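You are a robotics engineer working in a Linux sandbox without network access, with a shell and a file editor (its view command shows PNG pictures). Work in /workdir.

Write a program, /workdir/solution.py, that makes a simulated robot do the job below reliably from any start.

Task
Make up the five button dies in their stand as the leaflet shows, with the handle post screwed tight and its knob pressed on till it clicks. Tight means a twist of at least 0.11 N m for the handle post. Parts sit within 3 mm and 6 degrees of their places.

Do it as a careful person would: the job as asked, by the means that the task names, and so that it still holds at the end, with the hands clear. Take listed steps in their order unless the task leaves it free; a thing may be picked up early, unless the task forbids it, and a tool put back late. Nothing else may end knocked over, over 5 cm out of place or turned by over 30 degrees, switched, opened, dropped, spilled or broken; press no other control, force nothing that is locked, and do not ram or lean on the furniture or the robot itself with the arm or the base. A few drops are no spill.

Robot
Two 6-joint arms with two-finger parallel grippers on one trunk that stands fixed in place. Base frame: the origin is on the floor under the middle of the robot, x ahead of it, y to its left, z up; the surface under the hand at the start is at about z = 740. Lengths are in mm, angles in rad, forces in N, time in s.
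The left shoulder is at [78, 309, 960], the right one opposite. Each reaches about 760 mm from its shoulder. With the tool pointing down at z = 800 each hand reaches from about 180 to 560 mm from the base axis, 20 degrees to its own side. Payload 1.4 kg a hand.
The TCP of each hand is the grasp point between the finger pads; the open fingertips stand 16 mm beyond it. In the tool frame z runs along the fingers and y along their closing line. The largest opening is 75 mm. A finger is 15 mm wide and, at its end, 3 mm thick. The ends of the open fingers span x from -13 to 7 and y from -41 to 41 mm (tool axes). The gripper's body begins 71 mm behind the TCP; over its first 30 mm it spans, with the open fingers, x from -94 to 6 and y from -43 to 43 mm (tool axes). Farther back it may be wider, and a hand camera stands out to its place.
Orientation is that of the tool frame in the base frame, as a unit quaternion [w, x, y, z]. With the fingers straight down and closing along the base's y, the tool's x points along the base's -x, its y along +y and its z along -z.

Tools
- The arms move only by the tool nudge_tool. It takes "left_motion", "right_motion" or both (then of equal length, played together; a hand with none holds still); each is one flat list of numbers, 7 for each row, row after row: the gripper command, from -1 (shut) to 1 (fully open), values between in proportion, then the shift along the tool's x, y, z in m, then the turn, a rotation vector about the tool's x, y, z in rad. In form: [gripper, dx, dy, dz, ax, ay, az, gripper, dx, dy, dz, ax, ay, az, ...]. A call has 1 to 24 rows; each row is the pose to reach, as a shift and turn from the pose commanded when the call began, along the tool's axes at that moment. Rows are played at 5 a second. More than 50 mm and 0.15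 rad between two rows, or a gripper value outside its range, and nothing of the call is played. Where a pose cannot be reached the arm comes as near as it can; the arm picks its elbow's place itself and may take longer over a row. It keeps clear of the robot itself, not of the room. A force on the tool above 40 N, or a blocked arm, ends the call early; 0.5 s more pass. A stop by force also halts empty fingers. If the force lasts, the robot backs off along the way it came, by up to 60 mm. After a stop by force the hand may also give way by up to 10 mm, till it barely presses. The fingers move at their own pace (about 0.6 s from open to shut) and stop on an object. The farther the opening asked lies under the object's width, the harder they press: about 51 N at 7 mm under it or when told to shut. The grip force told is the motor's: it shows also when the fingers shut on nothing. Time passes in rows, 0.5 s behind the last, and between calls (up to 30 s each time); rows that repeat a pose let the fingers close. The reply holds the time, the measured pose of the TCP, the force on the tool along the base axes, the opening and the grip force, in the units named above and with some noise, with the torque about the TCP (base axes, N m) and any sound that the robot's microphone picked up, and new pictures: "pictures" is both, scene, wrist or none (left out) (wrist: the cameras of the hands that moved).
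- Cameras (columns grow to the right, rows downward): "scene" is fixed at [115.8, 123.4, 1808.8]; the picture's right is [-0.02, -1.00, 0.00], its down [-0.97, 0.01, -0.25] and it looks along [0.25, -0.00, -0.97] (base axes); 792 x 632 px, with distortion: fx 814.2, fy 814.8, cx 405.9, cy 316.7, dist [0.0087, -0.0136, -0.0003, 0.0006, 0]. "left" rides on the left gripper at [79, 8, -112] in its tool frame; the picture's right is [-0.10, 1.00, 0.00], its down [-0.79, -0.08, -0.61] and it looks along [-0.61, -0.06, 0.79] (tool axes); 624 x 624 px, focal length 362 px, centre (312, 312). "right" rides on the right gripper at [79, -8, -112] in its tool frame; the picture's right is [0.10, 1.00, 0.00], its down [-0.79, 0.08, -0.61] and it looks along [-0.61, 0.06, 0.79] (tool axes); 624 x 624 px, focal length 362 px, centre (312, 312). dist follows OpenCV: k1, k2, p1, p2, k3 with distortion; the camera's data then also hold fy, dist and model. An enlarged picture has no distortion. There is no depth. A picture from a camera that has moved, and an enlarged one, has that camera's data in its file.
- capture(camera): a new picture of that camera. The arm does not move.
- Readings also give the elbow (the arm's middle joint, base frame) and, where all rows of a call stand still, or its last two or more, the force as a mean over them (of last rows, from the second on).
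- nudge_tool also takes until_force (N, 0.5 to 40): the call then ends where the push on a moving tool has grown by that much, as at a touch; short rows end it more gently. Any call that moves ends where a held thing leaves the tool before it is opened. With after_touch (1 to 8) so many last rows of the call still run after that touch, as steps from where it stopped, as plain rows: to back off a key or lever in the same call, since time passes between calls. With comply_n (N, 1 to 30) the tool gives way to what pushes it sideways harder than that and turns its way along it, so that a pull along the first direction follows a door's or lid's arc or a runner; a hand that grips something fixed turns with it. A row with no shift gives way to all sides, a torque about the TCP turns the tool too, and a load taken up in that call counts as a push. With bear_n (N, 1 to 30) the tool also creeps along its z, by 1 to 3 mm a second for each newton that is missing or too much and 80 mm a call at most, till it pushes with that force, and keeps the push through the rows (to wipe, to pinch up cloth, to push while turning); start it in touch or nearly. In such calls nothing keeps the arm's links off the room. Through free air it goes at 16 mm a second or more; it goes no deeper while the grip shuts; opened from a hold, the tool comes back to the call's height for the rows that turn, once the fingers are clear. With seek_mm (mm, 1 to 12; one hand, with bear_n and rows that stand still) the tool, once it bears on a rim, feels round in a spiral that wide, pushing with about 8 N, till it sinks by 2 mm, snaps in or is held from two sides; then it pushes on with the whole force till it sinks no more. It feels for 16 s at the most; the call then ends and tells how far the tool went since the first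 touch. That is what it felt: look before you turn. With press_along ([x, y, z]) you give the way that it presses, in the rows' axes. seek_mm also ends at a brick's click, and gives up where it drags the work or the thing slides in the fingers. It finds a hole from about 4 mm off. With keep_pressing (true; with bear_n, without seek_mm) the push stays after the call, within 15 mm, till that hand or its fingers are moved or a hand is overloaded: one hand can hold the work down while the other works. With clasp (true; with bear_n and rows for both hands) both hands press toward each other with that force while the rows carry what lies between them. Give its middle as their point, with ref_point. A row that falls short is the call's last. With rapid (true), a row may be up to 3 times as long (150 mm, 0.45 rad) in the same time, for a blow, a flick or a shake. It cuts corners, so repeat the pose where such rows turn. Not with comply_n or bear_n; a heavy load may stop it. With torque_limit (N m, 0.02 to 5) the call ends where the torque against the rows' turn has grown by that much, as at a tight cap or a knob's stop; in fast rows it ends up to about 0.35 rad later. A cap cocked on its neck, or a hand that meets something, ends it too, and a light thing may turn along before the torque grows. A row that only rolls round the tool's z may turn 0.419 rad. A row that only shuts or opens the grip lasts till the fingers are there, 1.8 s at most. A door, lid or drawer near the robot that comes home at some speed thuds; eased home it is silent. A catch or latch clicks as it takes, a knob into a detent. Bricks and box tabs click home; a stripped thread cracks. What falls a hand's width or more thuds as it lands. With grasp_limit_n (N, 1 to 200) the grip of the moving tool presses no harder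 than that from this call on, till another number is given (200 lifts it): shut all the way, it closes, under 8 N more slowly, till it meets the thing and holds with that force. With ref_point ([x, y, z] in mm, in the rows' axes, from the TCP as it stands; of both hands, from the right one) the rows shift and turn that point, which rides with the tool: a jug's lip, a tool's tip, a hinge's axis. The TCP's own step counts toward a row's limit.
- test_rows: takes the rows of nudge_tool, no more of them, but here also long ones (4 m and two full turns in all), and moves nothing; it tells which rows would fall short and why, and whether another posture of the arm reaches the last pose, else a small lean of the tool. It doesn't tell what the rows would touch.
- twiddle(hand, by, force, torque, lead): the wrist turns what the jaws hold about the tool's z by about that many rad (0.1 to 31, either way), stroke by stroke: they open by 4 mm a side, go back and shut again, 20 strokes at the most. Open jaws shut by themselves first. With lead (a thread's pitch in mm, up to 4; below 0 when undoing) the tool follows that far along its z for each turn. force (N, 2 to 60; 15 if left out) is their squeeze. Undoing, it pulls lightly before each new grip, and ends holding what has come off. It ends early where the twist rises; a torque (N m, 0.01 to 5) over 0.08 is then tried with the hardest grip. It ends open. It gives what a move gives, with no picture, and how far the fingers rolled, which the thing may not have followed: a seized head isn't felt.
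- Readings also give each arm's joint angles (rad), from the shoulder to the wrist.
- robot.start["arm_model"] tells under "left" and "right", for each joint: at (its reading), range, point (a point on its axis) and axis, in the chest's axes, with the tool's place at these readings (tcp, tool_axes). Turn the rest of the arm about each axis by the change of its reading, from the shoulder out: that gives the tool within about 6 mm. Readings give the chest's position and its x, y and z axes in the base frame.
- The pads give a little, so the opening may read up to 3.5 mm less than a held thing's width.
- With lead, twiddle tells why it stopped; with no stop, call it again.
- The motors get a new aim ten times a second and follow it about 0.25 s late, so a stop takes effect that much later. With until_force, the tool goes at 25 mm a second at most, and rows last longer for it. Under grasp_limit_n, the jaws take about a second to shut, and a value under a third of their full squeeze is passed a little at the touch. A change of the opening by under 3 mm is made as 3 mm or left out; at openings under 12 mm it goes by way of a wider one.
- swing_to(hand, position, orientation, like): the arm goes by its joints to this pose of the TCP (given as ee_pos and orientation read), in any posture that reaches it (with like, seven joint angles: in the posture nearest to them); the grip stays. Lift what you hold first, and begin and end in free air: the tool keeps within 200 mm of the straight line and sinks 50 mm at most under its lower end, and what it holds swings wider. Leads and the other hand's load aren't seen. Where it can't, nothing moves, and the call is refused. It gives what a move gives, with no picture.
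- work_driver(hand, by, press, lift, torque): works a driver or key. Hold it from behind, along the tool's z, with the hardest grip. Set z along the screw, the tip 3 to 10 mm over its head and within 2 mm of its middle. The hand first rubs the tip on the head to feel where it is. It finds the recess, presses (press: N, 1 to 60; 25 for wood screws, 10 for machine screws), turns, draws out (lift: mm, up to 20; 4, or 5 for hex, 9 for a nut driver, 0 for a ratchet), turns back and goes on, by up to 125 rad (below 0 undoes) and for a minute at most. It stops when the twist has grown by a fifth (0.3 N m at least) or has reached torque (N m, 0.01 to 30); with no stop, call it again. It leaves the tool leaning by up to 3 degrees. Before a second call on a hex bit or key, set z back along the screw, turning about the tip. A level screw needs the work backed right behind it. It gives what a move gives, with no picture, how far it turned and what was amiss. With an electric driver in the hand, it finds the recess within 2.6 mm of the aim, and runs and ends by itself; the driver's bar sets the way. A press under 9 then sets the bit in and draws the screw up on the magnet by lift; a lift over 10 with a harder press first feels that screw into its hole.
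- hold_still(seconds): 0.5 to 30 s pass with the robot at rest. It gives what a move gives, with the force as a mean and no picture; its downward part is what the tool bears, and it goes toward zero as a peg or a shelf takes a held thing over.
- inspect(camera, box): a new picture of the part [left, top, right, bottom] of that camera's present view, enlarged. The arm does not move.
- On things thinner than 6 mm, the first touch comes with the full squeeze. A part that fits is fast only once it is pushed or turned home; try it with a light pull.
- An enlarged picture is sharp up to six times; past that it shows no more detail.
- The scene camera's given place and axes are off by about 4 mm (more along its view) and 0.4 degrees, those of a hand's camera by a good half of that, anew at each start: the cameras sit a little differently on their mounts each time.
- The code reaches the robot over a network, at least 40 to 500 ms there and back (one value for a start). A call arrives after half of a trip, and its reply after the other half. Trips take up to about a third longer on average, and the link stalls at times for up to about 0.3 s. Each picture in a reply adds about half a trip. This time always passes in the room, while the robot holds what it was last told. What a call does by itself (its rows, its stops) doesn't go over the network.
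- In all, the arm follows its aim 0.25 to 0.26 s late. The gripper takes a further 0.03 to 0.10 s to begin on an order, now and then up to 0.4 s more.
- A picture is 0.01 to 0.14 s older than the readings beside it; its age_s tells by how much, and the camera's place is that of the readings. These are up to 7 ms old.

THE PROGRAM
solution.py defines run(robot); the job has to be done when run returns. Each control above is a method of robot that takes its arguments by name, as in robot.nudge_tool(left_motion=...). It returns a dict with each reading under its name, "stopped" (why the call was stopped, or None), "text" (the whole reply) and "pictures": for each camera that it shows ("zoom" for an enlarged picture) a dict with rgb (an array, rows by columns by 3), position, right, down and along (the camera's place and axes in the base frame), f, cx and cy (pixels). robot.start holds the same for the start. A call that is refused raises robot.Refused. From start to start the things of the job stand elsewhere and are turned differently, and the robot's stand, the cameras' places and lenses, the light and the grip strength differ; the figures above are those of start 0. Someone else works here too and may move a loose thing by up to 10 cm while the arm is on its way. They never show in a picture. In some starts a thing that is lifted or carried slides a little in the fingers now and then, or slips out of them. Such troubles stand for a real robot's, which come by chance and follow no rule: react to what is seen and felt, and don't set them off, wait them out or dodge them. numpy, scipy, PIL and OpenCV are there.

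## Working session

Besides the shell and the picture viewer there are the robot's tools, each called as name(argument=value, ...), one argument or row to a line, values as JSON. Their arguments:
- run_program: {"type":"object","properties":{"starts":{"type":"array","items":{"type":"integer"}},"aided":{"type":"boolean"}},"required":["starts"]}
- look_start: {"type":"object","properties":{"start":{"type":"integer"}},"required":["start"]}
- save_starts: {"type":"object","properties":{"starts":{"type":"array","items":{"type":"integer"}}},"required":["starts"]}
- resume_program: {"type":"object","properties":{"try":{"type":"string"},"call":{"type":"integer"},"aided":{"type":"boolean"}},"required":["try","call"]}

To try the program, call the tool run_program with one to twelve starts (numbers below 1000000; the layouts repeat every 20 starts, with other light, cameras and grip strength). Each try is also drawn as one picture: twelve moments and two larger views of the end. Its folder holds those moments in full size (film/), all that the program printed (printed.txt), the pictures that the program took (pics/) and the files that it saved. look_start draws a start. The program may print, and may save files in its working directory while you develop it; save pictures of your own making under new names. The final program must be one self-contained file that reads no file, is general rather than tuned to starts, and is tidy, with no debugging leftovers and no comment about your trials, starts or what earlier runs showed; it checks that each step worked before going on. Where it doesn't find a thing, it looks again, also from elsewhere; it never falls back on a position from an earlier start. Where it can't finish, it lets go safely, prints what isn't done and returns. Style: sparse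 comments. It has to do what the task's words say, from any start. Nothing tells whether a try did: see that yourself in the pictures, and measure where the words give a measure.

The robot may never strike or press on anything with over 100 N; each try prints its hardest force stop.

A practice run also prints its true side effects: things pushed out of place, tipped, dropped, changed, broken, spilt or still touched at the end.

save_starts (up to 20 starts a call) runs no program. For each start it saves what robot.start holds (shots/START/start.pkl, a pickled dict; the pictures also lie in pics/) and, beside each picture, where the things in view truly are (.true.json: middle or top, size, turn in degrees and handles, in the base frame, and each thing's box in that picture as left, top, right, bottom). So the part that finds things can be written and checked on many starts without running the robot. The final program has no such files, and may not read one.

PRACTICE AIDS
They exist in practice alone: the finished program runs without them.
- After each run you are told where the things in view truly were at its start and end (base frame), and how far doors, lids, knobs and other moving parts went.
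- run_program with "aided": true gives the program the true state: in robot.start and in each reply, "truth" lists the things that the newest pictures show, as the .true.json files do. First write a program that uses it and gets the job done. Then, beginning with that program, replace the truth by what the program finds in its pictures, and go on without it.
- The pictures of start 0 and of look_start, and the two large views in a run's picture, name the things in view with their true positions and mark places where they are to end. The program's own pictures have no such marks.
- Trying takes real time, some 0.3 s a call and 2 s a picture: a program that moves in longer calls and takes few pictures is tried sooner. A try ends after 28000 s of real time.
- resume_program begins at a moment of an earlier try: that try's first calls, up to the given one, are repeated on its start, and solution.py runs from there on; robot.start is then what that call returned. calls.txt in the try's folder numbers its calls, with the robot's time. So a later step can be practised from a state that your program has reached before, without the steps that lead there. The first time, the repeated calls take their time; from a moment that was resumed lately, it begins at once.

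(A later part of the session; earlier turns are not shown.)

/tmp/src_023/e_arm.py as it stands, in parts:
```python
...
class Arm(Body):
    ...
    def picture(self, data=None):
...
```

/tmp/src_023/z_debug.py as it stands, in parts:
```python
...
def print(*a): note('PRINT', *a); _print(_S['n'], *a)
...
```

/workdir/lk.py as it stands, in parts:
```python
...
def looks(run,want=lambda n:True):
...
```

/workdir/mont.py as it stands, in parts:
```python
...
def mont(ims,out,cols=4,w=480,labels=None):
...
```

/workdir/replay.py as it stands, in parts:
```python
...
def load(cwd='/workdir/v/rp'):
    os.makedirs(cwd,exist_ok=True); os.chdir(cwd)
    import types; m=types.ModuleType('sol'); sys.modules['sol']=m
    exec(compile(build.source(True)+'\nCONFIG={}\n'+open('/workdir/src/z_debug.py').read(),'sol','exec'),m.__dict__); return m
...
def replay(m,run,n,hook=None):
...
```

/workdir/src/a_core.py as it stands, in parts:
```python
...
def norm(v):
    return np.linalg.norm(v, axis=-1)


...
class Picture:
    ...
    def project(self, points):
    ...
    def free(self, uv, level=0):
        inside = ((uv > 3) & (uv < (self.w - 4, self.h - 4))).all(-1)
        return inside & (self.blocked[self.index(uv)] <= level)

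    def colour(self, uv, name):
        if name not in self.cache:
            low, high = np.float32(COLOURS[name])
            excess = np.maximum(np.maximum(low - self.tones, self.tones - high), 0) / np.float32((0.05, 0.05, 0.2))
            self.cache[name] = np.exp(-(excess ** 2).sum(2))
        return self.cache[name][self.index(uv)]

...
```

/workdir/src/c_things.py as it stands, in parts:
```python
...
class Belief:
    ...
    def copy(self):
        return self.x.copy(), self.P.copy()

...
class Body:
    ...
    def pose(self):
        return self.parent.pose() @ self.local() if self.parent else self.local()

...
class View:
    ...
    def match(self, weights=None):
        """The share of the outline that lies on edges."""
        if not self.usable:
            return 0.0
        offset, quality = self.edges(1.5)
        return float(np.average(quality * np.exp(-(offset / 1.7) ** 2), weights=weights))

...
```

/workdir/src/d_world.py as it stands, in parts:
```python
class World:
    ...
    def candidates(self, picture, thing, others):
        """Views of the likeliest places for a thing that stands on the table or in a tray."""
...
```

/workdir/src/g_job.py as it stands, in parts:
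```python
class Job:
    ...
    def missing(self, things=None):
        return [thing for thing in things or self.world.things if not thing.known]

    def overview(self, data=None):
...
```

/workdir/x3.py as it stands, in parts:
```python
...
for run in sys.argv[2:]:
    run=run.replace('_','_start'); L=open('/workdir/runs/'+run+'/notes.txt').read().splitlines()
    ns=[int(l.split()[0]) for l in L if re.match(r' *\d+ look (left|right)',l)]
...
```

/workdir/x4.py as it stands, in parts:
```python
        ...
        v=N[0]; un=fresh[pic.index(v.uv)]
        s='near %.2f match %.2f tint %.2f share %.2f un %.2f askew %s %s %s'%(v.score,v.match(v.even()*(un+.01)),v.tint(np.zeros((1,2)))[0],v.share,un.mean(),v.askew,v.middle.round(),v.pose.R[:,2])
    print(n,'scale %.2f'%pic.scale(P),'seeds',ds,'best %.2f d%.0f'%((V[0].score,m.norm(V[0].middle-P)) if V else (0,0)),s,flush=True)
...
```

```bash
cd /workdir && ls shots; ls shots/5 shots/5/pics; cat d2.py; cat t4.py | head -40; cat replay.py
```

```text
0
1
10
11
12
13
14
15
16
17
18
19
2
3
4
40
41
42
43
44
45
46
47
48
49
5
50
51
52
53
54
55
56
57
58
59
6
7
8
9
shots/5:
pics
start.pkl

shots/5/pics:
000_left.json
000_left.png
000_left.true.json
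000_right.json
000_right.png
000_right.true.json
000_scene.json
000_scene.png
000_scene.true.json
from lk import *
import resource,sys,time
rss=lambda:resource.getrusage(0).ru_maxrss//1024
print('loaded',rss())
for k in (28,34,25):
    class R: start=pickle.load(open('/workdir/runs/024_start%d/start.pkl'%k,'rb'))
    job=m.Job(R); t=time.time(); job.overview(R.start['pictures']['scene']); print(k,rss(),[t.known for t in job.world.furniture],time.time()-t)
for n,job,arm,pic in looks('023_start1',lambda n:n in(221,310)):
    print('pic',rss()); w=job.world
    for p in w.parts: p.known=False
    w.search(pic,w.parts); print('search',rss()); w.hunt(pic,w.parts[1]); print('hunt',rss())
"""scene detection on all shots"""
import replay,pickle,sys,numpy as np,cv2
m=replay.load(); from mont import mont
O=pickle.load(open('/workdir/m3.pkl','rb')); ims=[]
class R: Refused=KeyError
for i in range(20):
    r=R(); r.start=pickle.load(open(f'/workdir/shots/{i}/start.pkl','rb')); job=m.Job(r); w=job.world
    def show(tag,pic,views,*a):
        im=pic.rgb[:,:,::-1].copy(); im[pic.blocked>0]*=(1,.6,.6); im=im.astype(np.uint8)
        for v in views:
            for u in v.uv: cv2.circle(im,tuple(np.rint(u*16).astype(int)),30,(255,0,255),-1,cv2.LINE_AA,4)
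        ims.append(im); print(i,[(v.thing.name,round(v.match(),2),round(float(v.share),1)) for v in views],w.stand.pose().p.round(),(w.stand.pose().p-O[i]['stand'][0]).round())
    m.show=show; job.overview(r.start['pictures']['scene'])
mont(ims,'/workdir/v/m.jpg',5,400)
"""replay(run, n): job state just before the look of call n, by replaying logged replies from the nearest checkpoint"""
import os; os.environ['OPENBLAS_NUM_THREADS']='1'
import glob,pickle,sys,numpy as np,build
from PIL import Image
def load(cwd='/workdir/v/rp'):
    os.makedirs(cwd,exist_ok=True); os.chdir(cwd)
    import types; m=types.ModuleType('sol'); sys.modules['sol']=m
    exec(compile(build.source(True)+'\nCONFIG={}\n'+open('/workdir/src/z_debug.py').read(),'sol','exec'),m.__dict__); return m
class Stop(BaseException): pass
class Fake:
    class Refused(Exception): pass
    def __init__(s,run,n,stop):
        s.dir=run; s.n=n; s.stop=stop
        s.calls={l[1]:l for l in pickle.load(open(run+'/log.pkl','rb')) if l[0]=='call'}
        s.start=None
        files=sorted(glob.glob(run+'/pics/*.png'),key=lambda f:int(os.path.basename(f).split('_')[0]))
        ns=[n for n in sorted(s.calls) if s.calls[n][4]['pictures']]
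        s.files=dict(zip(ns[::-1],files[::-1]))
        if os.path.exists(run+'/start.pkl'): s.start=pickle.load(open(run+'/start.pkl','rb'))
    def __getattr__(s,k):
        def f(**a):
            s.n+=1
            if s.n>s.stop or s.n not in s.calls: raise Stop
            l=s.calls[s.n]; r=dict(l[4]); r['pictures']={}
            if bool(a.get('pictures'))!=bool(l[3].get('pictures')) or k!=l[2]: print('DIVERGED at',s.n,k,l[2])
            for c,d in l[4]['pictures'].items():
                r['pictures'][c]=dict(d,rgb=np.array(Image.open(s.files[s.n]).convert('RGB')))
            return r
        return f
def replay(m,run,n,hook=None):
    run="/workdir/runs/"+run
    cps=[int(f[-8:-4]) for f in glob.glob(run+'/cp*.pkl')]; k=max([c for c in cps if c<n],default=0)
    r=m._Robot(Fake(run,k,n)); m._S['robot']=r; m._S['n']=k
    job=m._U(open(run+'/cp%04d.pkl'%k,'rb')).load() if k else m.Job(r)
    pic=m.Arm.picture; out={}
    def picture(arm,data=None):
        p=pic(arm,data)
        if m._S['n']==n and hook is None: out.update(arm=arm,picture=p); raise Stop
        return p
    m.Arm.picture=picture
    try: job.work()
    except Stop: pass
    m.Arm.picture=pic
    return job,out.get('arm'),out.get('picture')
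```

save_starts(
  starts=[60,61,62,63,64,65,66,67,68,69,70,71,72,73,74,75,76,77,78,79],
)

```text
shots/60: start.pkl, pics/000_scene.true.json, pics/000_right.true.json, pics/000_left.true.json
shots/61: start.pkl, pics/000_scene.true.json, pics/000_right.true.json, pics/000_left.true.json
shots/62: start.pkl, pics/000_scene.true.json, pics/000_right.true.json, pics/000_left.true.json
shots/63: start.pkl, pics/000_scene.true.json, pics/000_right.true.json, pics/000_left.true.json
shots/64: start.pkl, pics/000_scene.true.json, pics/000_right.true.json, pics/000_left.true.json
shots/65: start.pkl, pics/000_scene.true.json, pics/000_right.true.json, pics/000_left.true.json
shots/66: start.pkl, pics/000_scene.true.json, pics/000_right.true.json, pics/000_left.true.json
shots/67: start.pkl, pics/000_scene.true.json, pics/000_right.true.json, pics/000_left.true.json
shots/68: start.pkl, pics/000_scene.true.json, pics/000_right.true.json, pics/000_left.true.json
shots/69: start.pkl, pics/000_scene.true.json, pics/000_right.true.json, pics/000_left.true.json
shots/70: start.pkl, pics/000_scene.true.json, pics/000_right.true.json, pics/000_left.true.json
shots/71: start.pkl, pics/000_scene.true.json, pics/000_right.true.json, pics/000_left.true.json
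shots/72: start.pkl, pics/000_scene.true.json, pics/000_right.true.json, pics/000_left.true.json
shots/73: start.pkl, pics/000_scene.true.json, pics/000_right.true.json, pics/000_left.true.json
shots/74: start.pkl, pics/000_scene.true.json, pics/000_right.true.json, pics/000_left.true.json
shots/75: start.pkl, pics/000_scene.true.json, pics/000_right.true.json, pics/000_left.true.json
shots/76: start.pkl, pics/000_scene.true.json, pics/000_right.true.json, pics/000_left.true.json
shots/77: start.pkl, pics/000_scene.true.json, pics/000_right.true.json, pics/000_left.true.json
shots/78: start.pkl, pics/000_scene.true.json, pics/000_right.true.json, pics/000_left.true.json
shots/79: start.pkl, pics/000_scene.true.json, pics/000_right.true.json, pics/000_left.true.json
```

save_starts(
  starts=[80,81,82,83,84,85,86,87,88,89,90,91,92,93,94,95,96,97,98,99],
)

```text
shots/80: start.pkl, pics/000_scene.true.json, pics/000_right.true.json, pics/000_left.true.json
shots/81: start.pkl, pics/000_scene.true.json, pics/000_right.true.json, pics/000_left.true.json
shots/82: start.pkl, pics/000_scene.true.json, pics/000_right.true.json, pics/000_left.true.json
shots/83: start.pkl, pics/000_scene.true.json, pics/000_right.true.json, pics/000_left.true.json
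shots/84: start.pkl, pics/000_scene.true.json, pics/000_right.true.json, pics/000_left.true.json
shots/85: start.pkl, pics/000_scene.true.json, pics/000_right.true.json, pics/000_left.true.json
shots/86: start.pkl, pics/000_scene.true.json, pics/000_right.true.json, pics/000_left.true.json
shots/87: start.pkl, pics/000_scene.true.json, pics/000_right.true.json, pics/000_left.true.json
shots/88: start.pkl, pics/000_scene.true.json, pics/000_right.true.json, pics/000_left.true.json
shots/89: start.pkl, pics/000_scene.true.json, pics/000_right.true.json, pics/000_left.true.json
shots/90: start.pkl, pics/000_scene.true.json, pics/000_right.true.json, pics/000_left.true.json
shots/91: start.pkl, pics/000_scene.true.json, pics/000_right.true.json, pics/000_left.true.json
shots/92: start.pkl, pics/000_scene.true.json, pics/000_right.true.json, pics/000_left.true.json
shots/93: start.pkl, pics/000_scene.true.json, pics/000_right.true.json, pics/000_left.true.json
shots/94: start.pkl, pics/000_scene.true.json, pics/000_right.true.json, pics/000_left.true.json
shots/95: start.pkl, pics/000_scene.true.json, pics/000_right.true.json, pics/000_left.true.json
shots/96: start.pkl, pics/000_scene.true.json, pics/000_right.true.json, pics/000_left.true.json
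shots/97: start.pkl, pics/000_scene.true.json, pics/000_right.true.json, pics/000_left.true.json
shots/98: start.pkl, pics/000_scene.true.json, pics/000_right.true.json, pics/000_left.true.json
shots/99: start.pkl, pics/000_scene.true.json, pics/000_right.true.json, pics/000_left.true.json
```

```bash
cd /workdir && python3 - <<'EOF'
import json,glob,pickle,numpy as np
np.set_printoptions(suppress=True,precision=0,linewidth=200)
T={}
for f in glob.glob('shots/*/pics/*.true.json'):
    k=int(f.split('/')[1]); d=json.load(open(f))
    if k==5 and 'scene' in f: print(str(d)[:700])
    for t in (d if isinstance(d,list) else d.get('things',d)):
        if any(w in t['name'] for w in ('tray','stand','leaflet')): T.setdefault(k%20,{})[t['name']]=t.get('middle') or t.get('top')
for k in sorted(T): print(k,{n[:9]:np.round(v[:2]).tolist() for n,v in T[k].items()})
for k in (5,45,65,85,6,46,66,86):
    print(k,np.array(pickle.load(open('shots/%d/start.pkl'%k,'rb'))['pictures']['scene']['position']))
EOF
```

```text
{'time_s': 0.0, 'things': [{'name': 'die stand', 'centre': [339.0, 171.0, 759.0], 'size': [194.0, 194.0, 38.0], 'yaw': 109.0, 'tilt': 0, 'foot_top_z': [740.0, 778.0], 'box': [319, 275, 452, 390]}, {'name': 'smallest anvil', 'centre': [258.0, 437.0, 758.0], 'size': [19.0, 19.0, 28.0], 'yaw': -93.0, 'tilt': 0, 'foot_top_z': [744.0, 772.0], 'box': [277, 500, 293, 516]}, {'name': 'smallest brass sleeve', 'centre': [233.0, -58.0, 759.0], 'size': [27.0, 27.0, 30.0], 'yaw': -91.0, 'tilt': 0, 'foot_top_z': [744.0, 774.0], 'box': [533, 270, 554, 294]}, {'name': 'yellow plunger', 'centre': [415.0, -208.0, 762.0], 'size': [25.0, 25.0, 37.0], 'yaw': -91.0, 'tilt': 0, 'foot_top_z': [744.0, 781.0], 'box':Traceback (most recent call last):
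  File "<stdin>", line 9, in <module>
TypeError: 'NoneType' object is not subscriptable
```

```bash
cd /workdir && python3 - <<'EOF'
import json,glob,pickle,numpy as np
np.set_printoptions(suppress=True,precision=0,linewidth=200)
T={}
for f in glob.glob('shots/*/pics/*.true.json')+glob.glob('runs/*/pics/*.true.json'):
    k=int(f.split('/')[1].split('start')[-1]); d=json.load(open(f))
    for t in d['things']:
        if any(w in t['name'] for w in ('tray','stand','leaflet')) : T.setdefault(k%20,{})[t['name']]=t['centre']
for k in sorted(T): print(k,{n[:9]:np.round(v[:2]).tolist() for n,v in T[k].items()})
for k in (5,45,65,85,6,46,66,86):
    print(k,np.array(pickle.load(open('shots/%d/start.pkl'%k,'rb'))['pictures']['scene']['position']))
P=np.array([pickle.load(open(f,'rb'))['pictures']['scene']['position'] for f in glob.glob('shots/*/start.pkl')]); print(P[np.argsort(P[:,2])].tolist().__repr__()[:0]); print((P[np.argsort(P[:,2])]/10).round().astype(int).tolist())
EOF
```

```text
0 {'die stand': [375.0, 142.0]}
1 {'die stand': [365.0, 30.0]}
2 {'die stand': [341.0, 228.0]}
3 {'die stand': [278.0, 159.0]}
4 {'die stand': [373.0, 104.0]}
5 {'die stand': [339.0, 171.0]}
6 {'die stand': [425.0, 116.0]}
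7 {'die stand': [439.0, 61.0]}
8 {'die stand': [348.0, 165.0]}
9 {'die stand': [321.0, 194.0]}
10 {'die stand': [429.0, 112.0]}
11 {'die stand': [400.0, 178.0]}
12 {'die stand': [462.0, 67.0]}
13 {'die stand': [419.0, 72.0]}
14 {'die stand': [474.0, 79.0]}
15 {'die stand': [283.0, 197.0]}
16 {'die stand': [453.0, 36.0]}
17 {'die stand': [354.0, 43.0]}
18 {'die stand': [296.0, 193.0]}
19 {'die stand': [293.0, 144.0]}
5 [  48.  408. 1783.]
45 [ -67.  999. 1138.]
65 [  14.   21. 1482.]
85 [  33. 1016. 1210.]
6 [  57.   68. 1780.]
46 [ 114.  239. 1790.]
66 [  55.  -57. 1763.]
86 [  80.  148. 1783.]

[[-7, 100, 114], [8, -68, 114], [5, 102, 115], [3, 102, 121], [-21, -86, 133], [1, 2, 148], [13, 68, 163], [-5, 50, 166], [21, 23, 175], [20, 27, 175], [24, 30, 176], [-4, -6, 176], [6, -6, 176], [7, 3, 177], [7, 2, 177], [25, 26, 177], [22, 14, 177], [5, -8, 177], [4, 0, 177], [2, 3, 178], [-3, -10, 178], [23, 8, 178], [6, 7, 178], [22, 7, 178], [2, 10, 178], [3, -3, 178], [8, 15, 178], [10, 7, 178], [23, 15, 178], [5, 41, 178], [4, -5, 178], [14, -10, 179], [9, 0, 179], [-4, 41, 179], [5, 7, 179], [11, 24, 179], [5, 14, 179], [7, 9, 179], [15, 21, 180], [4, 27, 180], [8, 10, 180], [4, 4, 180], [11, 37, 180], [19, 9, 180], [9, 24, 180], [15, 11, 181], [10, 17, 181], [12, 12, 181], [3, 39, 181], [5, 15, 181], [8, 8, 181], [-1, -11, 181], [3, 38, 181], [13, 10, 181], [5, 1, 181], [-4, 1, 181], [12, 11, 181], [12, 10, 182], [-1, -2, 182], [9, 4, 182], [21, -5, 183], [19, 10, 184], [10, -17, 184], [5, 3, 184], [-68, 111, 188], [-16, 60, 190], [1, -64, 190], [9, 8, 192], [-20, 41, 208], [-17, 23, 209], [-2, 42, 209], [-9, 36, 209], [-6, 49, 210], [-4, 48, 211], [-2, -1, 211], [-9, 25, 212], [-15, 39, 213], [-25, 101, 216], [-28, -76, 228], [-23, 97, 228]]
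```

```bash
cd /workdir && cat > t7.py <<'EOF'
"""scene search on saved starts against the truth: t7.py "range" [out.jpg]"""
import replay,pickle,sys,json,glob,time,numpy as np,cv2
m=replay.load(); from mont import mont
np.set_printoptions(suppress=True,precision=2,linewidth=200)
T={}
for f in glob.glob('/workdir/shots/*/pics/*.true.json'):
    for t in json.load(open(f))['things']: T.setdefault(int(f.split('/')[3])%20,{})[t['name']]=np.array(t['centre'][:2])
def truth(i,thing):
    t=T[i%20]
    return {'stand':[t['die stand']],'tray':[t['small brass sleeve'],t['blue plunger']]}.get(thing.name)
class R: Refused=KeyError
ims=[];labs=[]
for i in eval(sys.argv[1]):
    r=R(); r.start=pickle.load(open(f'/workdir/shots/{i}/start.pkl','rb')); job=m.Job(r); w=job.world; V=[];P=[]
    m.show=lambda tag,pic,views,*a:(V.extend(views),P.append(pic))
    t0=time.time(); job.overview(r.start['pictures']['scene']); s=''
    for v in V:
        t=v.thing; tr=truth(i,t); p=t.pose(); yaw=np.arctan2(p.R[1,0],p.R[0,0])/m.DEG
        if tr: e=min(m.norm(p.p[:2]-q) for q in tr); s+=' %s m%.2f s%.1f e%.0f%s |'%(t.name,v.match(),v.share,e,' WRONG %s'%p.p[:2].round()*bool(e>35))
        else: s+=' leaflet m%.2f s%.1f rel %s yaw %.0f |'%(v.match(),v.share,(p.p[:2]-T[i%20]['die stand']).round(),yaw)
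    print(i,(np.array(r.start['pictures']['scene']['position'])/10).round().astype(int),'%.0fs'%(time.time()-t0),s,'MISSING',[t.name for t in job.missing(w.furniture)],flush=True)
    if len(sys.argv)>2:
        im=np.array(r.start['pictures']['scene']['rgb'])[:,:,::-1].astype(np.uint8).copy()
        for v in V:
            for u in v.uv: cv2.circle(im,tuple(np.rint(u*16).astype(int)),30,(255,0,255),-1,cv2.LINE_AA,4)
        ims.append(im); labs.append(str(i))
if ims: mont(ims,'/workdir/v/'+sys.argv[2],4,490,labs)
EOF
(python3 t7.py "list(range(20))+list(range(40,60))" > /tmp/o1 2>&1 & python3 t7.py "range(60,100)" > /tmp/o2 2>&1; wait); cat /tmp/o1 /tmp/o2 | sed 's/MISSING \[\]//' | cut -c1-190
```

```text
0 [ 12  12 181] 4s  stand m0.81 s1.0 e6 | leaflet m0.57 s0.7 rel [175. -83.] yaw -5 | tray m0.85 s0.8 e6 | tray m0.91 s0.6 e5 | 
1 [ -4   1 181] 5s  stand m0.79 s1.0 e8 | leaflet m0.31 s1.0 rel [174.  -2.] yaw 2 | tray m0.93 s0.5 e9 | tray m0.77 s0.6 e7 | 
2 [ -4  48 211] 5s  leaflet m0.44 s0.9 rel [196. -26.] yaw -1 | tray m0.91 s0.6 e4 | tray m0.83 s0.7 e6 | stand m0.72 s0.7 e3 | 
3 [  5  -8 177] 5s  stand m0.82 s1.0 e4 | leaflet m0.50 s0.7 rel [208. -75.] yaw 0 | tray m0.85 s0.5 e6 | MISSING ['tray']
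4 [ 13  10 181] 4s  stand m0.82 s1.0 e6 | leaflet m0.56 s0.8 rel [205. -10.] yaw 1 | tray m0.92 s0.6 e7 | tray m0.87 s0.6 e3 | 
5 [  5  41 178] 5s  stand m0.78 s0.9 e7 | leaflet m0.39 s1.0 rel [165. -51.] yaw 3 | tray m0.85 s0.7 e9 | MISSING ['tray']
6 [  6   7 178] 4s  stand m0.85 s1.0 e8 | leaflet m0.58 s0.7 rel [158. -30.] yaw -0 | tray m0.89 s0.7 e8 | tray m0.89 s0.6 e7 | 
7 [ 15  11 181] 5s  stand m0.84 s1.0 e6 | leaflet m0.35 s1.0 rel [143.  33.] yaw 2 | tray m0.86 s0.8 e4 | tray m0.89 s0.7 e6 | 
8 [-23  97 228] 5s  leaflet m0.49 s0.9 rel [249.  27.] yaw -0 | tray m0.90 s0.7 e19 | tray m0.74 s0.8 e19 | MISSING ['stand']
9 [  4   4 180] 5s  stand m0.83 s1.0 e2 | leaflet m0.80 s0.8 rel [159. -57.] yaw -1 | tray m0.94 s0.4 e3 | MISSING ['tray']
10 [ 12  11 181] 4s  stand m0.81 s1.0 e10 | leaflet m0.72 s0.7 rel [152. -64.] yaw -0 | tray m0.88 s0.7 e8 | tray m0.91 s0.7 e11 | 
11 [  7   3 177] 4s  stand m0.80 s1.0 e7 | leaflet m0.60 s0.7 rel [169.  43.] yaw -3 | tray m0.92 s0.7 e9 | tray m0.83 s0.8 e7 | 
12 [  7   2 177] 6s  stand m0.80 s1.0 e5 | leaflet m0.39 s0.9 rel [169. -26.] yaw 2 | tray m0.90 s0.8 e4 | tray m0.84 s0.7 e6 | 
13 [ 21  -5 183] 6s  stand m0.83 s1.0 e5 | leaflet m0.46 s0.8 rel [217.  -9.] yaw 2 | tray m0.91 s0.7 e7 | tray m0.84 s0.7 e4 | 
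14 [ 24  30 176] 7s  stand m0.83 s1.0 e10 | leaflet m0.36 s0.9 rel [197.  43.] yaw -4 | tray m0.90 s0.8 e9 | tray m0.85 s0.9 e14 | 
15 [ -4  41 179] 6s  leaflet m0.36 s0.9 rel [193. -22.] yaw -1 | tray m0.86 s0.7 e16 | MISSING ['stand', 'tray']
16 [ 23   8 178] 5s  stand m0.82 s1.0 e8 | leaflet m0.47 s0.9 rel [182.   4.] yaw 1 | tray m0.83 s0.9 e8 | tray m0.77 s1.0 e5 | 
17 [  5   1 181] 5s  stand m0.83 s1.0 e9 | leaflet m0.63 s0.7 rel [168.  86.] yaw -2 | tray m0.85 s0.5 e12 | MISSING ['tray']
18 [  9   0 179] 5s  stand m0.81 s1.0 e6 | leaflet m0.49 s0.8 rel [229.  -1.] yaw 0 | tray m0.91 s0.8 e8 | tray m0.86 s0.6 e4 | 
19 [ 10  17 181] 5s  leaflet m0.50 s0.7 rel [221. -66.] yaw 1 | tray m0.92 s0.7 e7 | tray m0.86 s0.7 e3 | MISSING ['stand']
40 [  5  14 179] 4s  stand m0.83 s1.0 e5 | leaflet m0.65 s0.8 rel [183. -89.] yaw -4 | tray m0.82 s0.7 e7 | tray m0.93 s0.6 e7 | 
41 [ -1  -2 182] 5s  stand m0.80 s1.0 e5 | leaflet m0.52 s0.9 rel [168.   3.] yaw -1 | tray m0.79 s0.5 e2 | tray m0.76 s0.6 e2 | 
42 [-68 111 188] 5s  stand m0.75 s0.9 e21 | tray m0.86 s0.7 e19 | MISSING ['leaflet', 'tray']
43 [  8 -68 114] 5s  leaflet m0.49 s0.5 rel [222. -69.] yaw -1 | tray m0.76 s0.6 e13 | tray m0.75 s0.5 e16 | MISSING ['stand']
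44 [  5   7 179] 4s  stand m0.82 s1.0 e2 | leaflet m0.64 s0.7 rel [205. -15.] yaw -0 | tray m0.86 s0.7 e2 | tray m0.88 s0.6 e4 | 
45 [ -7 100 114] 9s  stand m0.66 s0.9 e5 | leaflet m0.43 s1.0 rel [165. -48.] yaw 3 | tray m0.84 s0.9 e5 | tray m0.55 s0.9 e241 WRONG [571. 401.] | 
46 [ 11  24 179] 4s  stand m0.82 s1.0 e5 | leaflet m0.50 s0.9 rel [151. -30.] yaw -0 | tray m0.87 s0.7 e8 | tray m0.93 s0.5 e4 | 
47 [-25 101 216] 5s  leaflet m0.45 s0.8 rel [152.  27.] yaw -0 | tray m0.82 s0.8 e11 | tray m0.74 s0.8 e14 | MISSING ['stand']
48 [  8   8 181] 4s  stand m0.84 s1.0 e6 | leaflet m0.62 s0.7 rel [231.  41.] yaw -0 | tray m0.93 s0.6 e6 | tray m0.86 s0.7 e4 | 
49 [ -4  -6 176] 4s  stand m0.76 s1.0 e5 | leaflet m0.55 s0.8 rel [154. -63.] yaw -1 | tray m0.90 s0.5 e3 | tray m0.69 s0.5 e8 | 
50 [  2  10 178] 4s  stand m0.81 s1.0 e9 | leaflet m0.66 s0.8 rel [150. -61.] yaw 0 | tray m0.86 s0.7 e10 | tray m0.92 s0.6 e7 | 
51 [ 10   7 178] 4s  stand m0.85 s1.0 e2 | leaflet m0.59 s0.7 rel [168.  36.] yaw -4 | tray m0.93 s0.7 e5 | tray m0.85 s0.6 e2 | 
52 [-16  60 190] 5s  leaflet m0.43 s0.8 rel [167. -31.] yaw -0 | tray m0.80 s1.0 e15 | tray m0.89 s0.6 e9 | MISSING ['stand']
53 [  1 -64 190] 6s  leaflet m0.59 s0.8 rel [220.  -6.] yaw 2 | tray m0.93 s1.0 e12 | tray m0.79 s0.7 e7 | MISSING ['stand']
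54 [ 23  15 178] 5s  stand m0.84 s1.0 e3 | leaflet m0.41 s0.9 rel [197.  50.] yaw -3 | tray m0.90 s0.9 e2 | tray m0.88 s0.7 e7 | 
55 [-15  39 213] 7s  stand m0.77 s0.7 e15 | leaflet m0.72 s0.9 rel [190. -23.] yaw -0 | tray m0.86 s0.5 e18 | MISSING ['tray']
56 [ 22  14 177] 6s  stand m0.83 s1.0 e6 | leaflet m0.49 s0.9 rel [177.  -1.] yaw 0 | tray m0.86 s0.8 e5 | tray m0.79 s1.0 e5 | 
57 [-28 -76 228] 7s  leaflet m0.73 s0.8 rel [164.  97.] yaw -2 | tray m0.89 s0.7 e6 | tray m0.83 s0.4 e11 | stand m0.62 s0.9 e7 | 
58 [  9  24 180] 4s  leaflet m0.44 s0.7 rel [230.  -5.] yaw -1 | tray m0.92 s0.9 e3 | tray m0.84 s0.7 e6 | MISSING ['stand']
59 [ -5  50 166] 5s  leaflet m0.36 s0.7 rel [223. -77.] yaw 0 | tray m0.79 s0.6 e11 | MISSING ['stand', 'tray']
60 [  7   9 179] 4s  stand m0.80 s1.0 e0 | leaflet m0.42 s0.8 rel [182. -84.] yaw -5 | tray m0.86 s0.8 e3 | tray m0.91 s0.6 e1 | 
61 [  5   3 184] 4s  stand m0.82 s1.0 e6 | leaflet m0.39 s1.0 rel [178.  -2.] yaw -1 | tray m0.85 s0.6 e7 | tray m0.87 s0.6 e6 | 
62 [  5 102 115] 6s  stand m0.69 s1.0 e8 | leaflet m0.32 s0.8 rel [191. -14.] yaw 0 | tray m0.86 s1.0 e4 | MISSING ['tray']
63 [  3  -3 178] 5s  stand m0.84 s1.0 e5 | leaflet m0.76 s0.8 rel [211. -67.] yaw 1 | tray m0.93 s0.4 e6 | tray m0.82 s0.5 e5 | 
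64 [  8  10 180] 4s  stand m0.84 s1.0 e12 | leaflet m0.46 s0.9 rel [198. -15.] yaw -0 | tray m0.88 s0.8 e13 | tray m0.90 s0.6 e12 | 
65 [  1   2 148] 6s  stand m0.80 s1.0 e7 | leaflet m0.74 s0.8 rel [175. -48.] yaw 3 | tray m0.86 s0.5 e7 | tray m0.89 s0.5 e7 | 
66 [  6  -6 176] 4s  stand m0.82 s1.0 e4 | leaflet m0.58 s0.8 rel [154. -25.] yaw 0 | tray m0.90 s0.8 e5 | tray m0.85 s0.7 e3 | 
67 [ -2  -1 211] 5s  stand m0.83 s1.0 e5 | leaflet m0.52 s1.0 rel [145.  27.] yaw 0 | tray m0.85 s0.6 e6 | tray m0.86 s0.6 e4 | 
68 [ 11  37 180] 5s  leaflet m0.54 s0.9 rel [234.  43.] yaw -0 | tray m0.91 s1.0 e5 | tray m0.81 s0.5 e4 | MISSING ['stand']
69 [  5  15 181] 4s  leaflet m0.70 s0.6 rel [157. -58.] yaw -1 | tray m0.92 s0.5 e5 | tray m0.87 s0.5 e6 | MISSING ['stand']
70 [ 13  68 163] 5s  leaflet m0.50 s0.8 rel [152. -66.] yaw -1 | tray m0.92 s0.6 e4 | tray m0.77 s0.7 e7 | MISSING ['stand']
71 [ -2  42 209] 5s  stand m0.74 s0.7 e14 | leaflet m0.51 s0.9 rel [169.  51.] yaw -3 | tray m0.92 s1.0 e15 | MISSING ['tray']
72 [ 19   9 180] 4s  stand m0.83 s1.0 e4 | leaflet m0.43 s1.0 rel [165. -30.] yaw -0 | tray m0.87 s0.6 e7 | tray m0.85 s0.8 e5 | 
73 [ 19  10 184] 4s  stand m0.83 s1.0 e8 | leaflet m0.41 s0.9 rel [221. -10.] yaw 2 | tray m0.83 s0.9 e9 | tray m0.87 s0.7 e5 | 
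74 [ 25  26 177] 5s  stand m0.82 s1.0 e1 | leaflet m0.63 s0.9 rel [195.  56.] yaw -3 | tray m0.86 s0.8 e3 | tray m0.92 s0.8 e2 | 
75 [  3  38 181] 4s  stand m0.69 s0.8 e1 | leaflet m0.48 s0.9 rel [200. -11.] yaw -0 | tray m0.81 s0.5 e3 | MISSING ['tray']
76 [ 21  23 175] 6s  stand m0.85 s1.0 e3 | leaflet m0.66 s0.9 rel [180.  -5.] yaw 0 | tray m0.91 s0.7 e2 | tray m0.85 s0.8 e6 | 
77 [  9   4 182] 4s  stand m0.85 s1.0 e9 | leaflet m0.61 s0.7 rel [177.  93.] yaw -1 | tray m0.78 s0.8 e9 | tray m0.93 s0.6 e10 | 
78 [ -9  25 212] 5s  leaflet m0.44 s0.9 rel [244.  -7.] yaw 0 | tray m0.87 s0.9 e10 | tray m0.86 s0.8 e12 | MISSING ['stand']
79 [ -9  36 209] 5s  leaflet m0.30 s0.8 rel [229. -66.] yaw 1 | tray m0.89 s0.7 e10 | MISSING ['stand', 'tray']
80 [  4   0 177] 4s  stand m0.83 s1.0 e10 | leaflet m0.55 s0.8 rel [188. -83.] yaw -4 | tray m0.90 s0.7 e13 | tray m0.86 s0.8 e8 | 
81 [ -1 -11 181] 4s  stand m0.81 s1.0 e9 | leaflet m0.54 s0.7 rel [174.   3.] yaw -1 | tray m0.90 s0.7 e11 | tray m0.83 s0.5 e7 | 
82 [ -6  49 210] 5s  leaflet m0.33 s0.9 rel [196. -25.] yaw -0 | tray m0.94 s0.6 e3 | tray m0.80 s0.6 e5 | MISSING ['stand']
83 [-20  41 208] 5s  stand m0.70 s0.8 e7 | leaflet m0.51 s1.0 rel [206. -76.] yaw 1 | tray m0.80 s0.6 e9 | MISSING ['tray']
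84 [  2   3 178] 5s  stand m0.82 s1.0 e6 | leaflet m0.57 s0.8 rel [204. -22.] yaw -0 | tray m0.84 s0.7 e9 | tray m0.91 s0.7 e5 | 
85 [  3 102 121] 5s  stand m0.70 s1.0 e8 | leaflet m0.34 s1.0 rel [173. -47.] yaw 3 | tray m0.90 s1.0 e4 | tray m0.65 s0.9 e11 | 
86 [  8  15 178] 4s  stand m0.82 s1.0 e14 | leaflet m0.60 s1.0 rel [166. -26.] yaw -0 | tray m0.89 s0.6 e13 | tray m0.83 s0.8 e14 | 
87 [ 15  21 180] 4s  stand m0.81 s1.0 e7 | leaflet m0.46 s1.0 rel [148.  30.] yaw -0 | tray m0.80 s0.7 e6 | tray m0.93 s0.5 e7 | 
88 [  9   8 192] 5s  stand m0.80 s1.0 e7 | leaflet m0.55 s1.0 rel [246.  42.] yaw 0 | tray m0.87 s1.0 e9 | tray m0.90 s0.6 e7 | 
89 [  4  27 180] 4s  leaflet m0.41 s0.8 rel [158. -60.] yaw -2 | tray m0.90 s0.6 e5 | tray m0.90 s0.5 e10 | MISSING ['stand']
90 [ 14 -10 179] 4s  stand m0.79 s1.0 e7 | leaflet m0.45 s1.0 rel [147. -57.] yaw 0 | tray m0.88 s0.8 e9 | tray m0.88 s0.6 e6 | 
91 [-21 -86 133] 6s  tray m0.72 s0.9 e10 | MISSING ['stand', 'leaflet', 'tray']
92 [ 10 -17 184] 5s  stand m0.83 s1.0 e10 | leaflet m0.51 s0.8 rel [171. -20.] yaw 2 | tray m0.89 s1.0 e8 | tray m0.88 s1.0 e12 | 
93 [ 12  10 182] 6s  stand m0.84 s1.0 e6 | leaflet m0.34 s1.0 rel [210.  -5.] yaw 4 | tray m0.88 s0.7 e4 | tray m0.93 s0.6 e8 | 
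94 [ 20  27 175] 6s  stand m0.82 s1.0 e9 | leaflet m0.48 s1.0 rel [186.  55.] yaw -2 | tray m0.87 s0.8 e10 | tray m0.91 s0.7 e9 | 
95 [  3  39 181] 6s  leaflet m0.51 s0.9 rel [205. -19.] yaw -0 | tray m0.84 s0.7 e12 | stand m0.69 s0.8 e9 | MISSING ['tray']
96 [ 22   7 178] 6s  stand m0.81 s1.0 e5 | leaflet m0.50 s0.9 rel [178.  -0.] yaw 0 | tray m0.91 s1.0 e5 | tray m0.86 s0.7 e4 | 
97 [ -3 -10 178] 5s  stand m0.82 s1.0 e6 | leaflet m0.51 s0.7 rel [167.  98.] yaw -2 | tray m0.84 s0.6 e9 | MISSING ['tray']
98 [-17  23 209] 5s  leaflet m0.36 s0.8 rel [226.  -5.] yaw 2 | tray m0.80 s0.6 e3 | tray m0.72 s0.5 e4 | MISSING ['stand']
99 [  4  -5 178] 5s  stand m0.80 s1.0 e8 | leaflet m0.50 s0.8 rel [215. -71.] yaw 1 | tray m0.85 s0.6 e9 | tray m0.87 s0.5 e10 | 
```

```bash
cd /workdir && python3 t7.py "[42,43,45,62,85,91,70,53]" a.jpg > /dev/null
```

```text
(no output)
```

View /workdir/v/a.jpg

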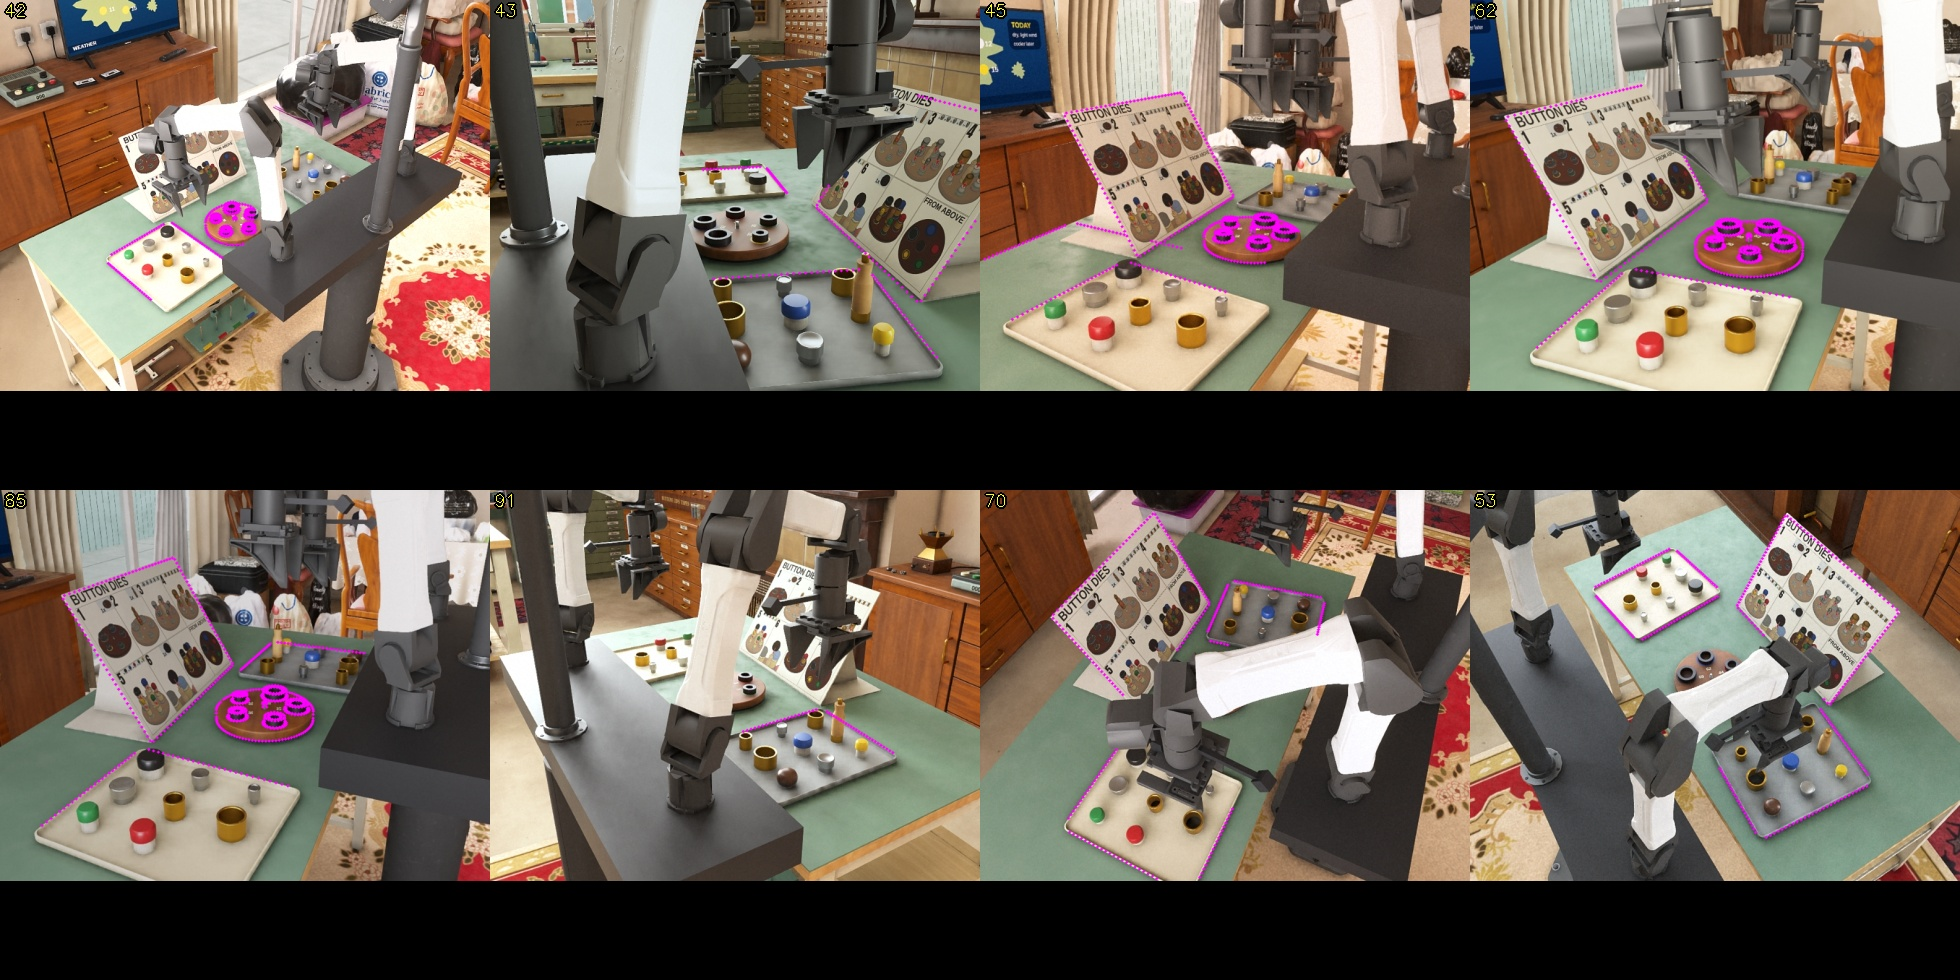

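```bash
cd /workdir && cp -r src /tmp/src_025 && cat > x5.py <<'EOF'
"""swatch colour at the seat checks"""
from lk import *
import re,sys,collections
R=collections.defaultdict(list)
for run in sys.argv[1:]:
    run=run.replace('_','_start'); L=open('/workdir/runs/'+run+'/notes.txt').read().splitlines()
    ev={int(g[1]):(g[2],float(g[3].split()[2]),float(g[4])) for g in (re.match(r' *(\d+) seated\? ([a-z ]+?) \[(.*?)\] \S+ (\S+)',l) for l in L) if g}
    for n,job,arm,pic in looks(run,lambda n:n in ev):
        name,dz,fit=ev[n]; part=[p for p in job.world.parts if p.name==name][0]; c,pts,_=part.swatches[0]
        uv=pic.project(part.pose()(pts)); f=pic.free(uv); t=float(pic.colour(uv[f],c).mean()) if f.any() else -1
        ok=fit>.5 and -4<dz<3.5
        R[part.kind+(part.colour if part.kind=='plunger' else '')].append(round(t,2)) if ok else print(run,n,name,dz,fit,'tint %.2f'%t)
for k,v in R.items(): print(k,len(v),sorted(v)[:12])
EOF
cat > t8.py <<'EOF'
"""furniture in the hands' start pictures"""
import sys; sys.argv[1:],arg=['[]'],sys.argv[1]
from t7 import *
for i in eval(arg):
    r=R(); r.start=pickle.load(open(f'/workdir/shots/{i}/start.pkl','rb')); job=m.Job(r); w=job.world; s=''
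    for arm in job.arms:
        pic=arm.picture(r.start['pictures'][arm.side])
        for t in (w.stand,w.trays[0],w.leaflet):
            V=sorted(w.candidates(pic,t,[]),key=lambda v:-v.score); tr=truth(i,t)
            for v in V[:2]:
                if v.score>.3: s+=' %s %.2f %s |'%(t.name[:4],v.score,'e%.0f'%min(m.norm(v.pose.p[:2]-q) for q in tr) if tr else (v.pose.p[:2]-T[i%20]['die stand']).round())
        s+='|'
    print(i,s,flush=True)
EOF
(python3 x5.py 024_18 024_21 024_22 024_24 024_26 024_27 024_30 024_31 024_33 025_45 025_48 025_54 025_41 025_43 025_56 025_57 025_59 > /tmp/o1 2>&1 & python3 t8.py "range(40,80)" > /tmp/o2 2>&1; wait); cat /tmp/o1 /tmp/o2 | cut -c1-170
```

```text
024_start18 310 yellow anvil -4.75 0.74 tint 1.00
025_start45 589 black plunger -12.1 0.6 tint 0.31
025_start45 593 black plunger -9.89 0.65 tint 0.15
025_start45 614 black plunger -11.51 0.61 tint 0.32
025_start45 618 black plunger -9.46 0.62 tint 0.15
025_start45 632 black plunger -11.75 0.6 tint 0.45
025_start45 636 black plunger -10.24 0.65 tint 0.15
025_start45 650 black plunger -7.8 0.55 tint 0.40
025_start45 654 black plunger -9.89 0.63 tint 0.15
post 15 [0.51, 0.65, 0.72, 0.74, 0.77, 0.81, 0.82, 0.83, 0.86, 0.87, 0.89, 0.92]
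anvil 81 [0.29, 0.3, 0.36, 0.41, 0.5, 0.54, 0.55, 0.61, 0.71, 0.75, 0.75, 0.77]
sleeve 81 [0.0, 0.0, 0.0, 0.04, 0.06, 0.08, 0.12, 0.3, 0.32, 0.38, 0.45, 0.46]
plungerblack 15 [1.0, 1.0, 1.0, 1.0, 1.0, 1.0, 1.0, 1.0, 1.0, 1.0, 1.0, 1.0]
plungerblue 15 [0.36, 0.46, 0.46, 0.56, 0.75, 1.0, 1.0, 1.0, 1.0, 1.0, 1.0, 1.0]
plungerred 16 [1.0, 1.0, 1.0, 1.0, 1.0, 1.0, 1.0, 1.0, 1.0, 1.0, 1.0, 1.0]
plungergreen 15 [0.77, 0.84, 1.0, 1.0, 1.0, 1.0, 1.0, 1.0, 1.0, 1.0, 1.0, 1.0]
plungeryellow 15 [0.13, 0.16, 0.38, 0.5, 0.62, 0.75, 0.76, 0.88, 0.88, 0.89, 0.99, 1.0]
knob 14 [0.5, 0.51, 0.57, 0.61, 0.62, 0.66, 0.68, 0.75, 0.76, 0.76, 0.79, 0.81]
40  stan 0.42 e3 | tray 0.55 e14 || stan 0.51 e20 | tray 0.68 e17 | tray 0.30 e131 ||
41  tray 0.41 e6 || tray 0.45 e2 ||
42  stan 0.62 e32 | tray 0.52 e38 || tray 0.47 e25 ||
43  tray 0.37 e14 || tray 0.43 e12 | leaf 0.39 [201. -76.] ||
44  stan 0.36 e16 || stan 0.46 e15 | tray 0.78 e7 | tray 0.33 e112 ||
45  stan 0.77 e8 || tray 0.50 e13 ||
46  stan 0.60 e21 | tray 0.73 e16 | tray 0.32 e130 || stan 0.46 e10 | tray 0.48 e7 ||
47 | stan 0.52 e51 | tray 0.65 e16 | tray 0.31 e110 ||
48  stan 0.38 e18 | tray 0.54 e20 || tray 0.43 e2 ||
49  stan 0.45 e16 | tray 0.54 e12 || tray 0.47 e8 ||
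50  stan 0.45 e11 | tray 0.45 e24 || stan 0.52 e12 | tray 0.53 e24 ||
51  stan 0.53 e20 | tray 0.73 e10 | tray 0.31 e149 || tray 0.47 e21 ||
52  stan 0.44 e7 | tray 0.74 e6 || tray 0.46 e5 ||
53  stan 0.38 e6 | tray 0.66 e10 || stan 0.30 e31 | tray 0.44 e44 ||
54  tray 0.56 e63 || stan 0.51 e10 | tray 0.67 e9 ||
55  stan 0.49 e24 | tray 0.41 e20 || tray 0.61 e4 | leaf 0.32 [198. -13.] ||
56  stan 0.50 e27 | tray 0.71 e21 | leaf 0.41 [-140.  169.] || stan 0.35 e19 | tray 0.40 e8 ||
57  tray 0.38 e9 || tray 0.51 e18 ||
58  stan 0.63 e12 | tray 0.35 e29 || tray 0.37 e15 ||
59  stan 0.36 e1 | tray 0.43 e15 || tray 0.48 e21 ||
60  stan 0.37 e6 | tray 0.65 e14 || tray 0.47 e13 ||
61  tray 0.47 e10 || stan 0.56 e7 | tray 0.50 e5 | leaf 0.37 [183.   3.] ||
62  stan 0.55 e28 | tray 0.60 e38 || tray 0.40 e19 ||
63  tray 0.45 e14 || tray 0.52 e9 | leaf 0.35 [206. -68.] ||
64  stan 0.34 e15 | tray 0.55 e4 || tray 0.71 e9 | tray 0.33 e121 ||
65  stan 0.39 e2 | tray 0.76 e2 || stan 0.31 e6 | tray 0.53 e7 | tray 0.36 e130 ||
66  stan 0.52 e18 | tray 0.61 e17 || stan 0.33 e15 | tray 0.46 e9 ||
67 | stan 0.42 e44 | tray 0.54 e5 ||
68  stan 0.79 e14 || stan 0.31 e5 | tray 0.68 e5 ||
69  stan 0.70 e6 | tray 0.32 e25 | leaf 0.33 [164. -51.] || tray 0.48 e18 | tray 0.32 e133 ||
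70  stan 0.36 e12 | tray 0.45 e24 || stan 0.36 e11 | tray 0.45 e10 ||
71  stan 0.74 e4 | leaf 0.35 [182.  30.] || tray 0.56 e18 | tray 0.32 e127 ||
72  stan 0.44 e8 | tray 0.59 e5 || stan 0.45 e7 | tray 0.55 e11 ||
73  stan 0.33 e7 | tray 0.54 e10 || tray 0.63 e45 ||
74  tray 0.53 e65 || stan 0.51 e8 | tray 0.63 e8 ||
75  stan 0.43 e21 || stan 0.37 e4 | tray 0.59 e2 | leaf 0.35 [198. -10.] ||
76  stan 0.35 e31 | tray 0.78 e31 | leaf 0.38 [-139.  173.] || stan 0.39 e19 | tray 0.50 e11 ||
77  tray 0.35 e11 || tray 0.62 e22 ||
78  stan 0.78 e16 | tray 0.37 e29 | tray 0.34 e38 || tray 0.77 e18 | tray 0.33 e127 ||
79  stan 0.62 e19 | tray 0.39 e15 | tray 0.32 e380 || stan 0.40 e17 | tray 0.41 e22 ||
```

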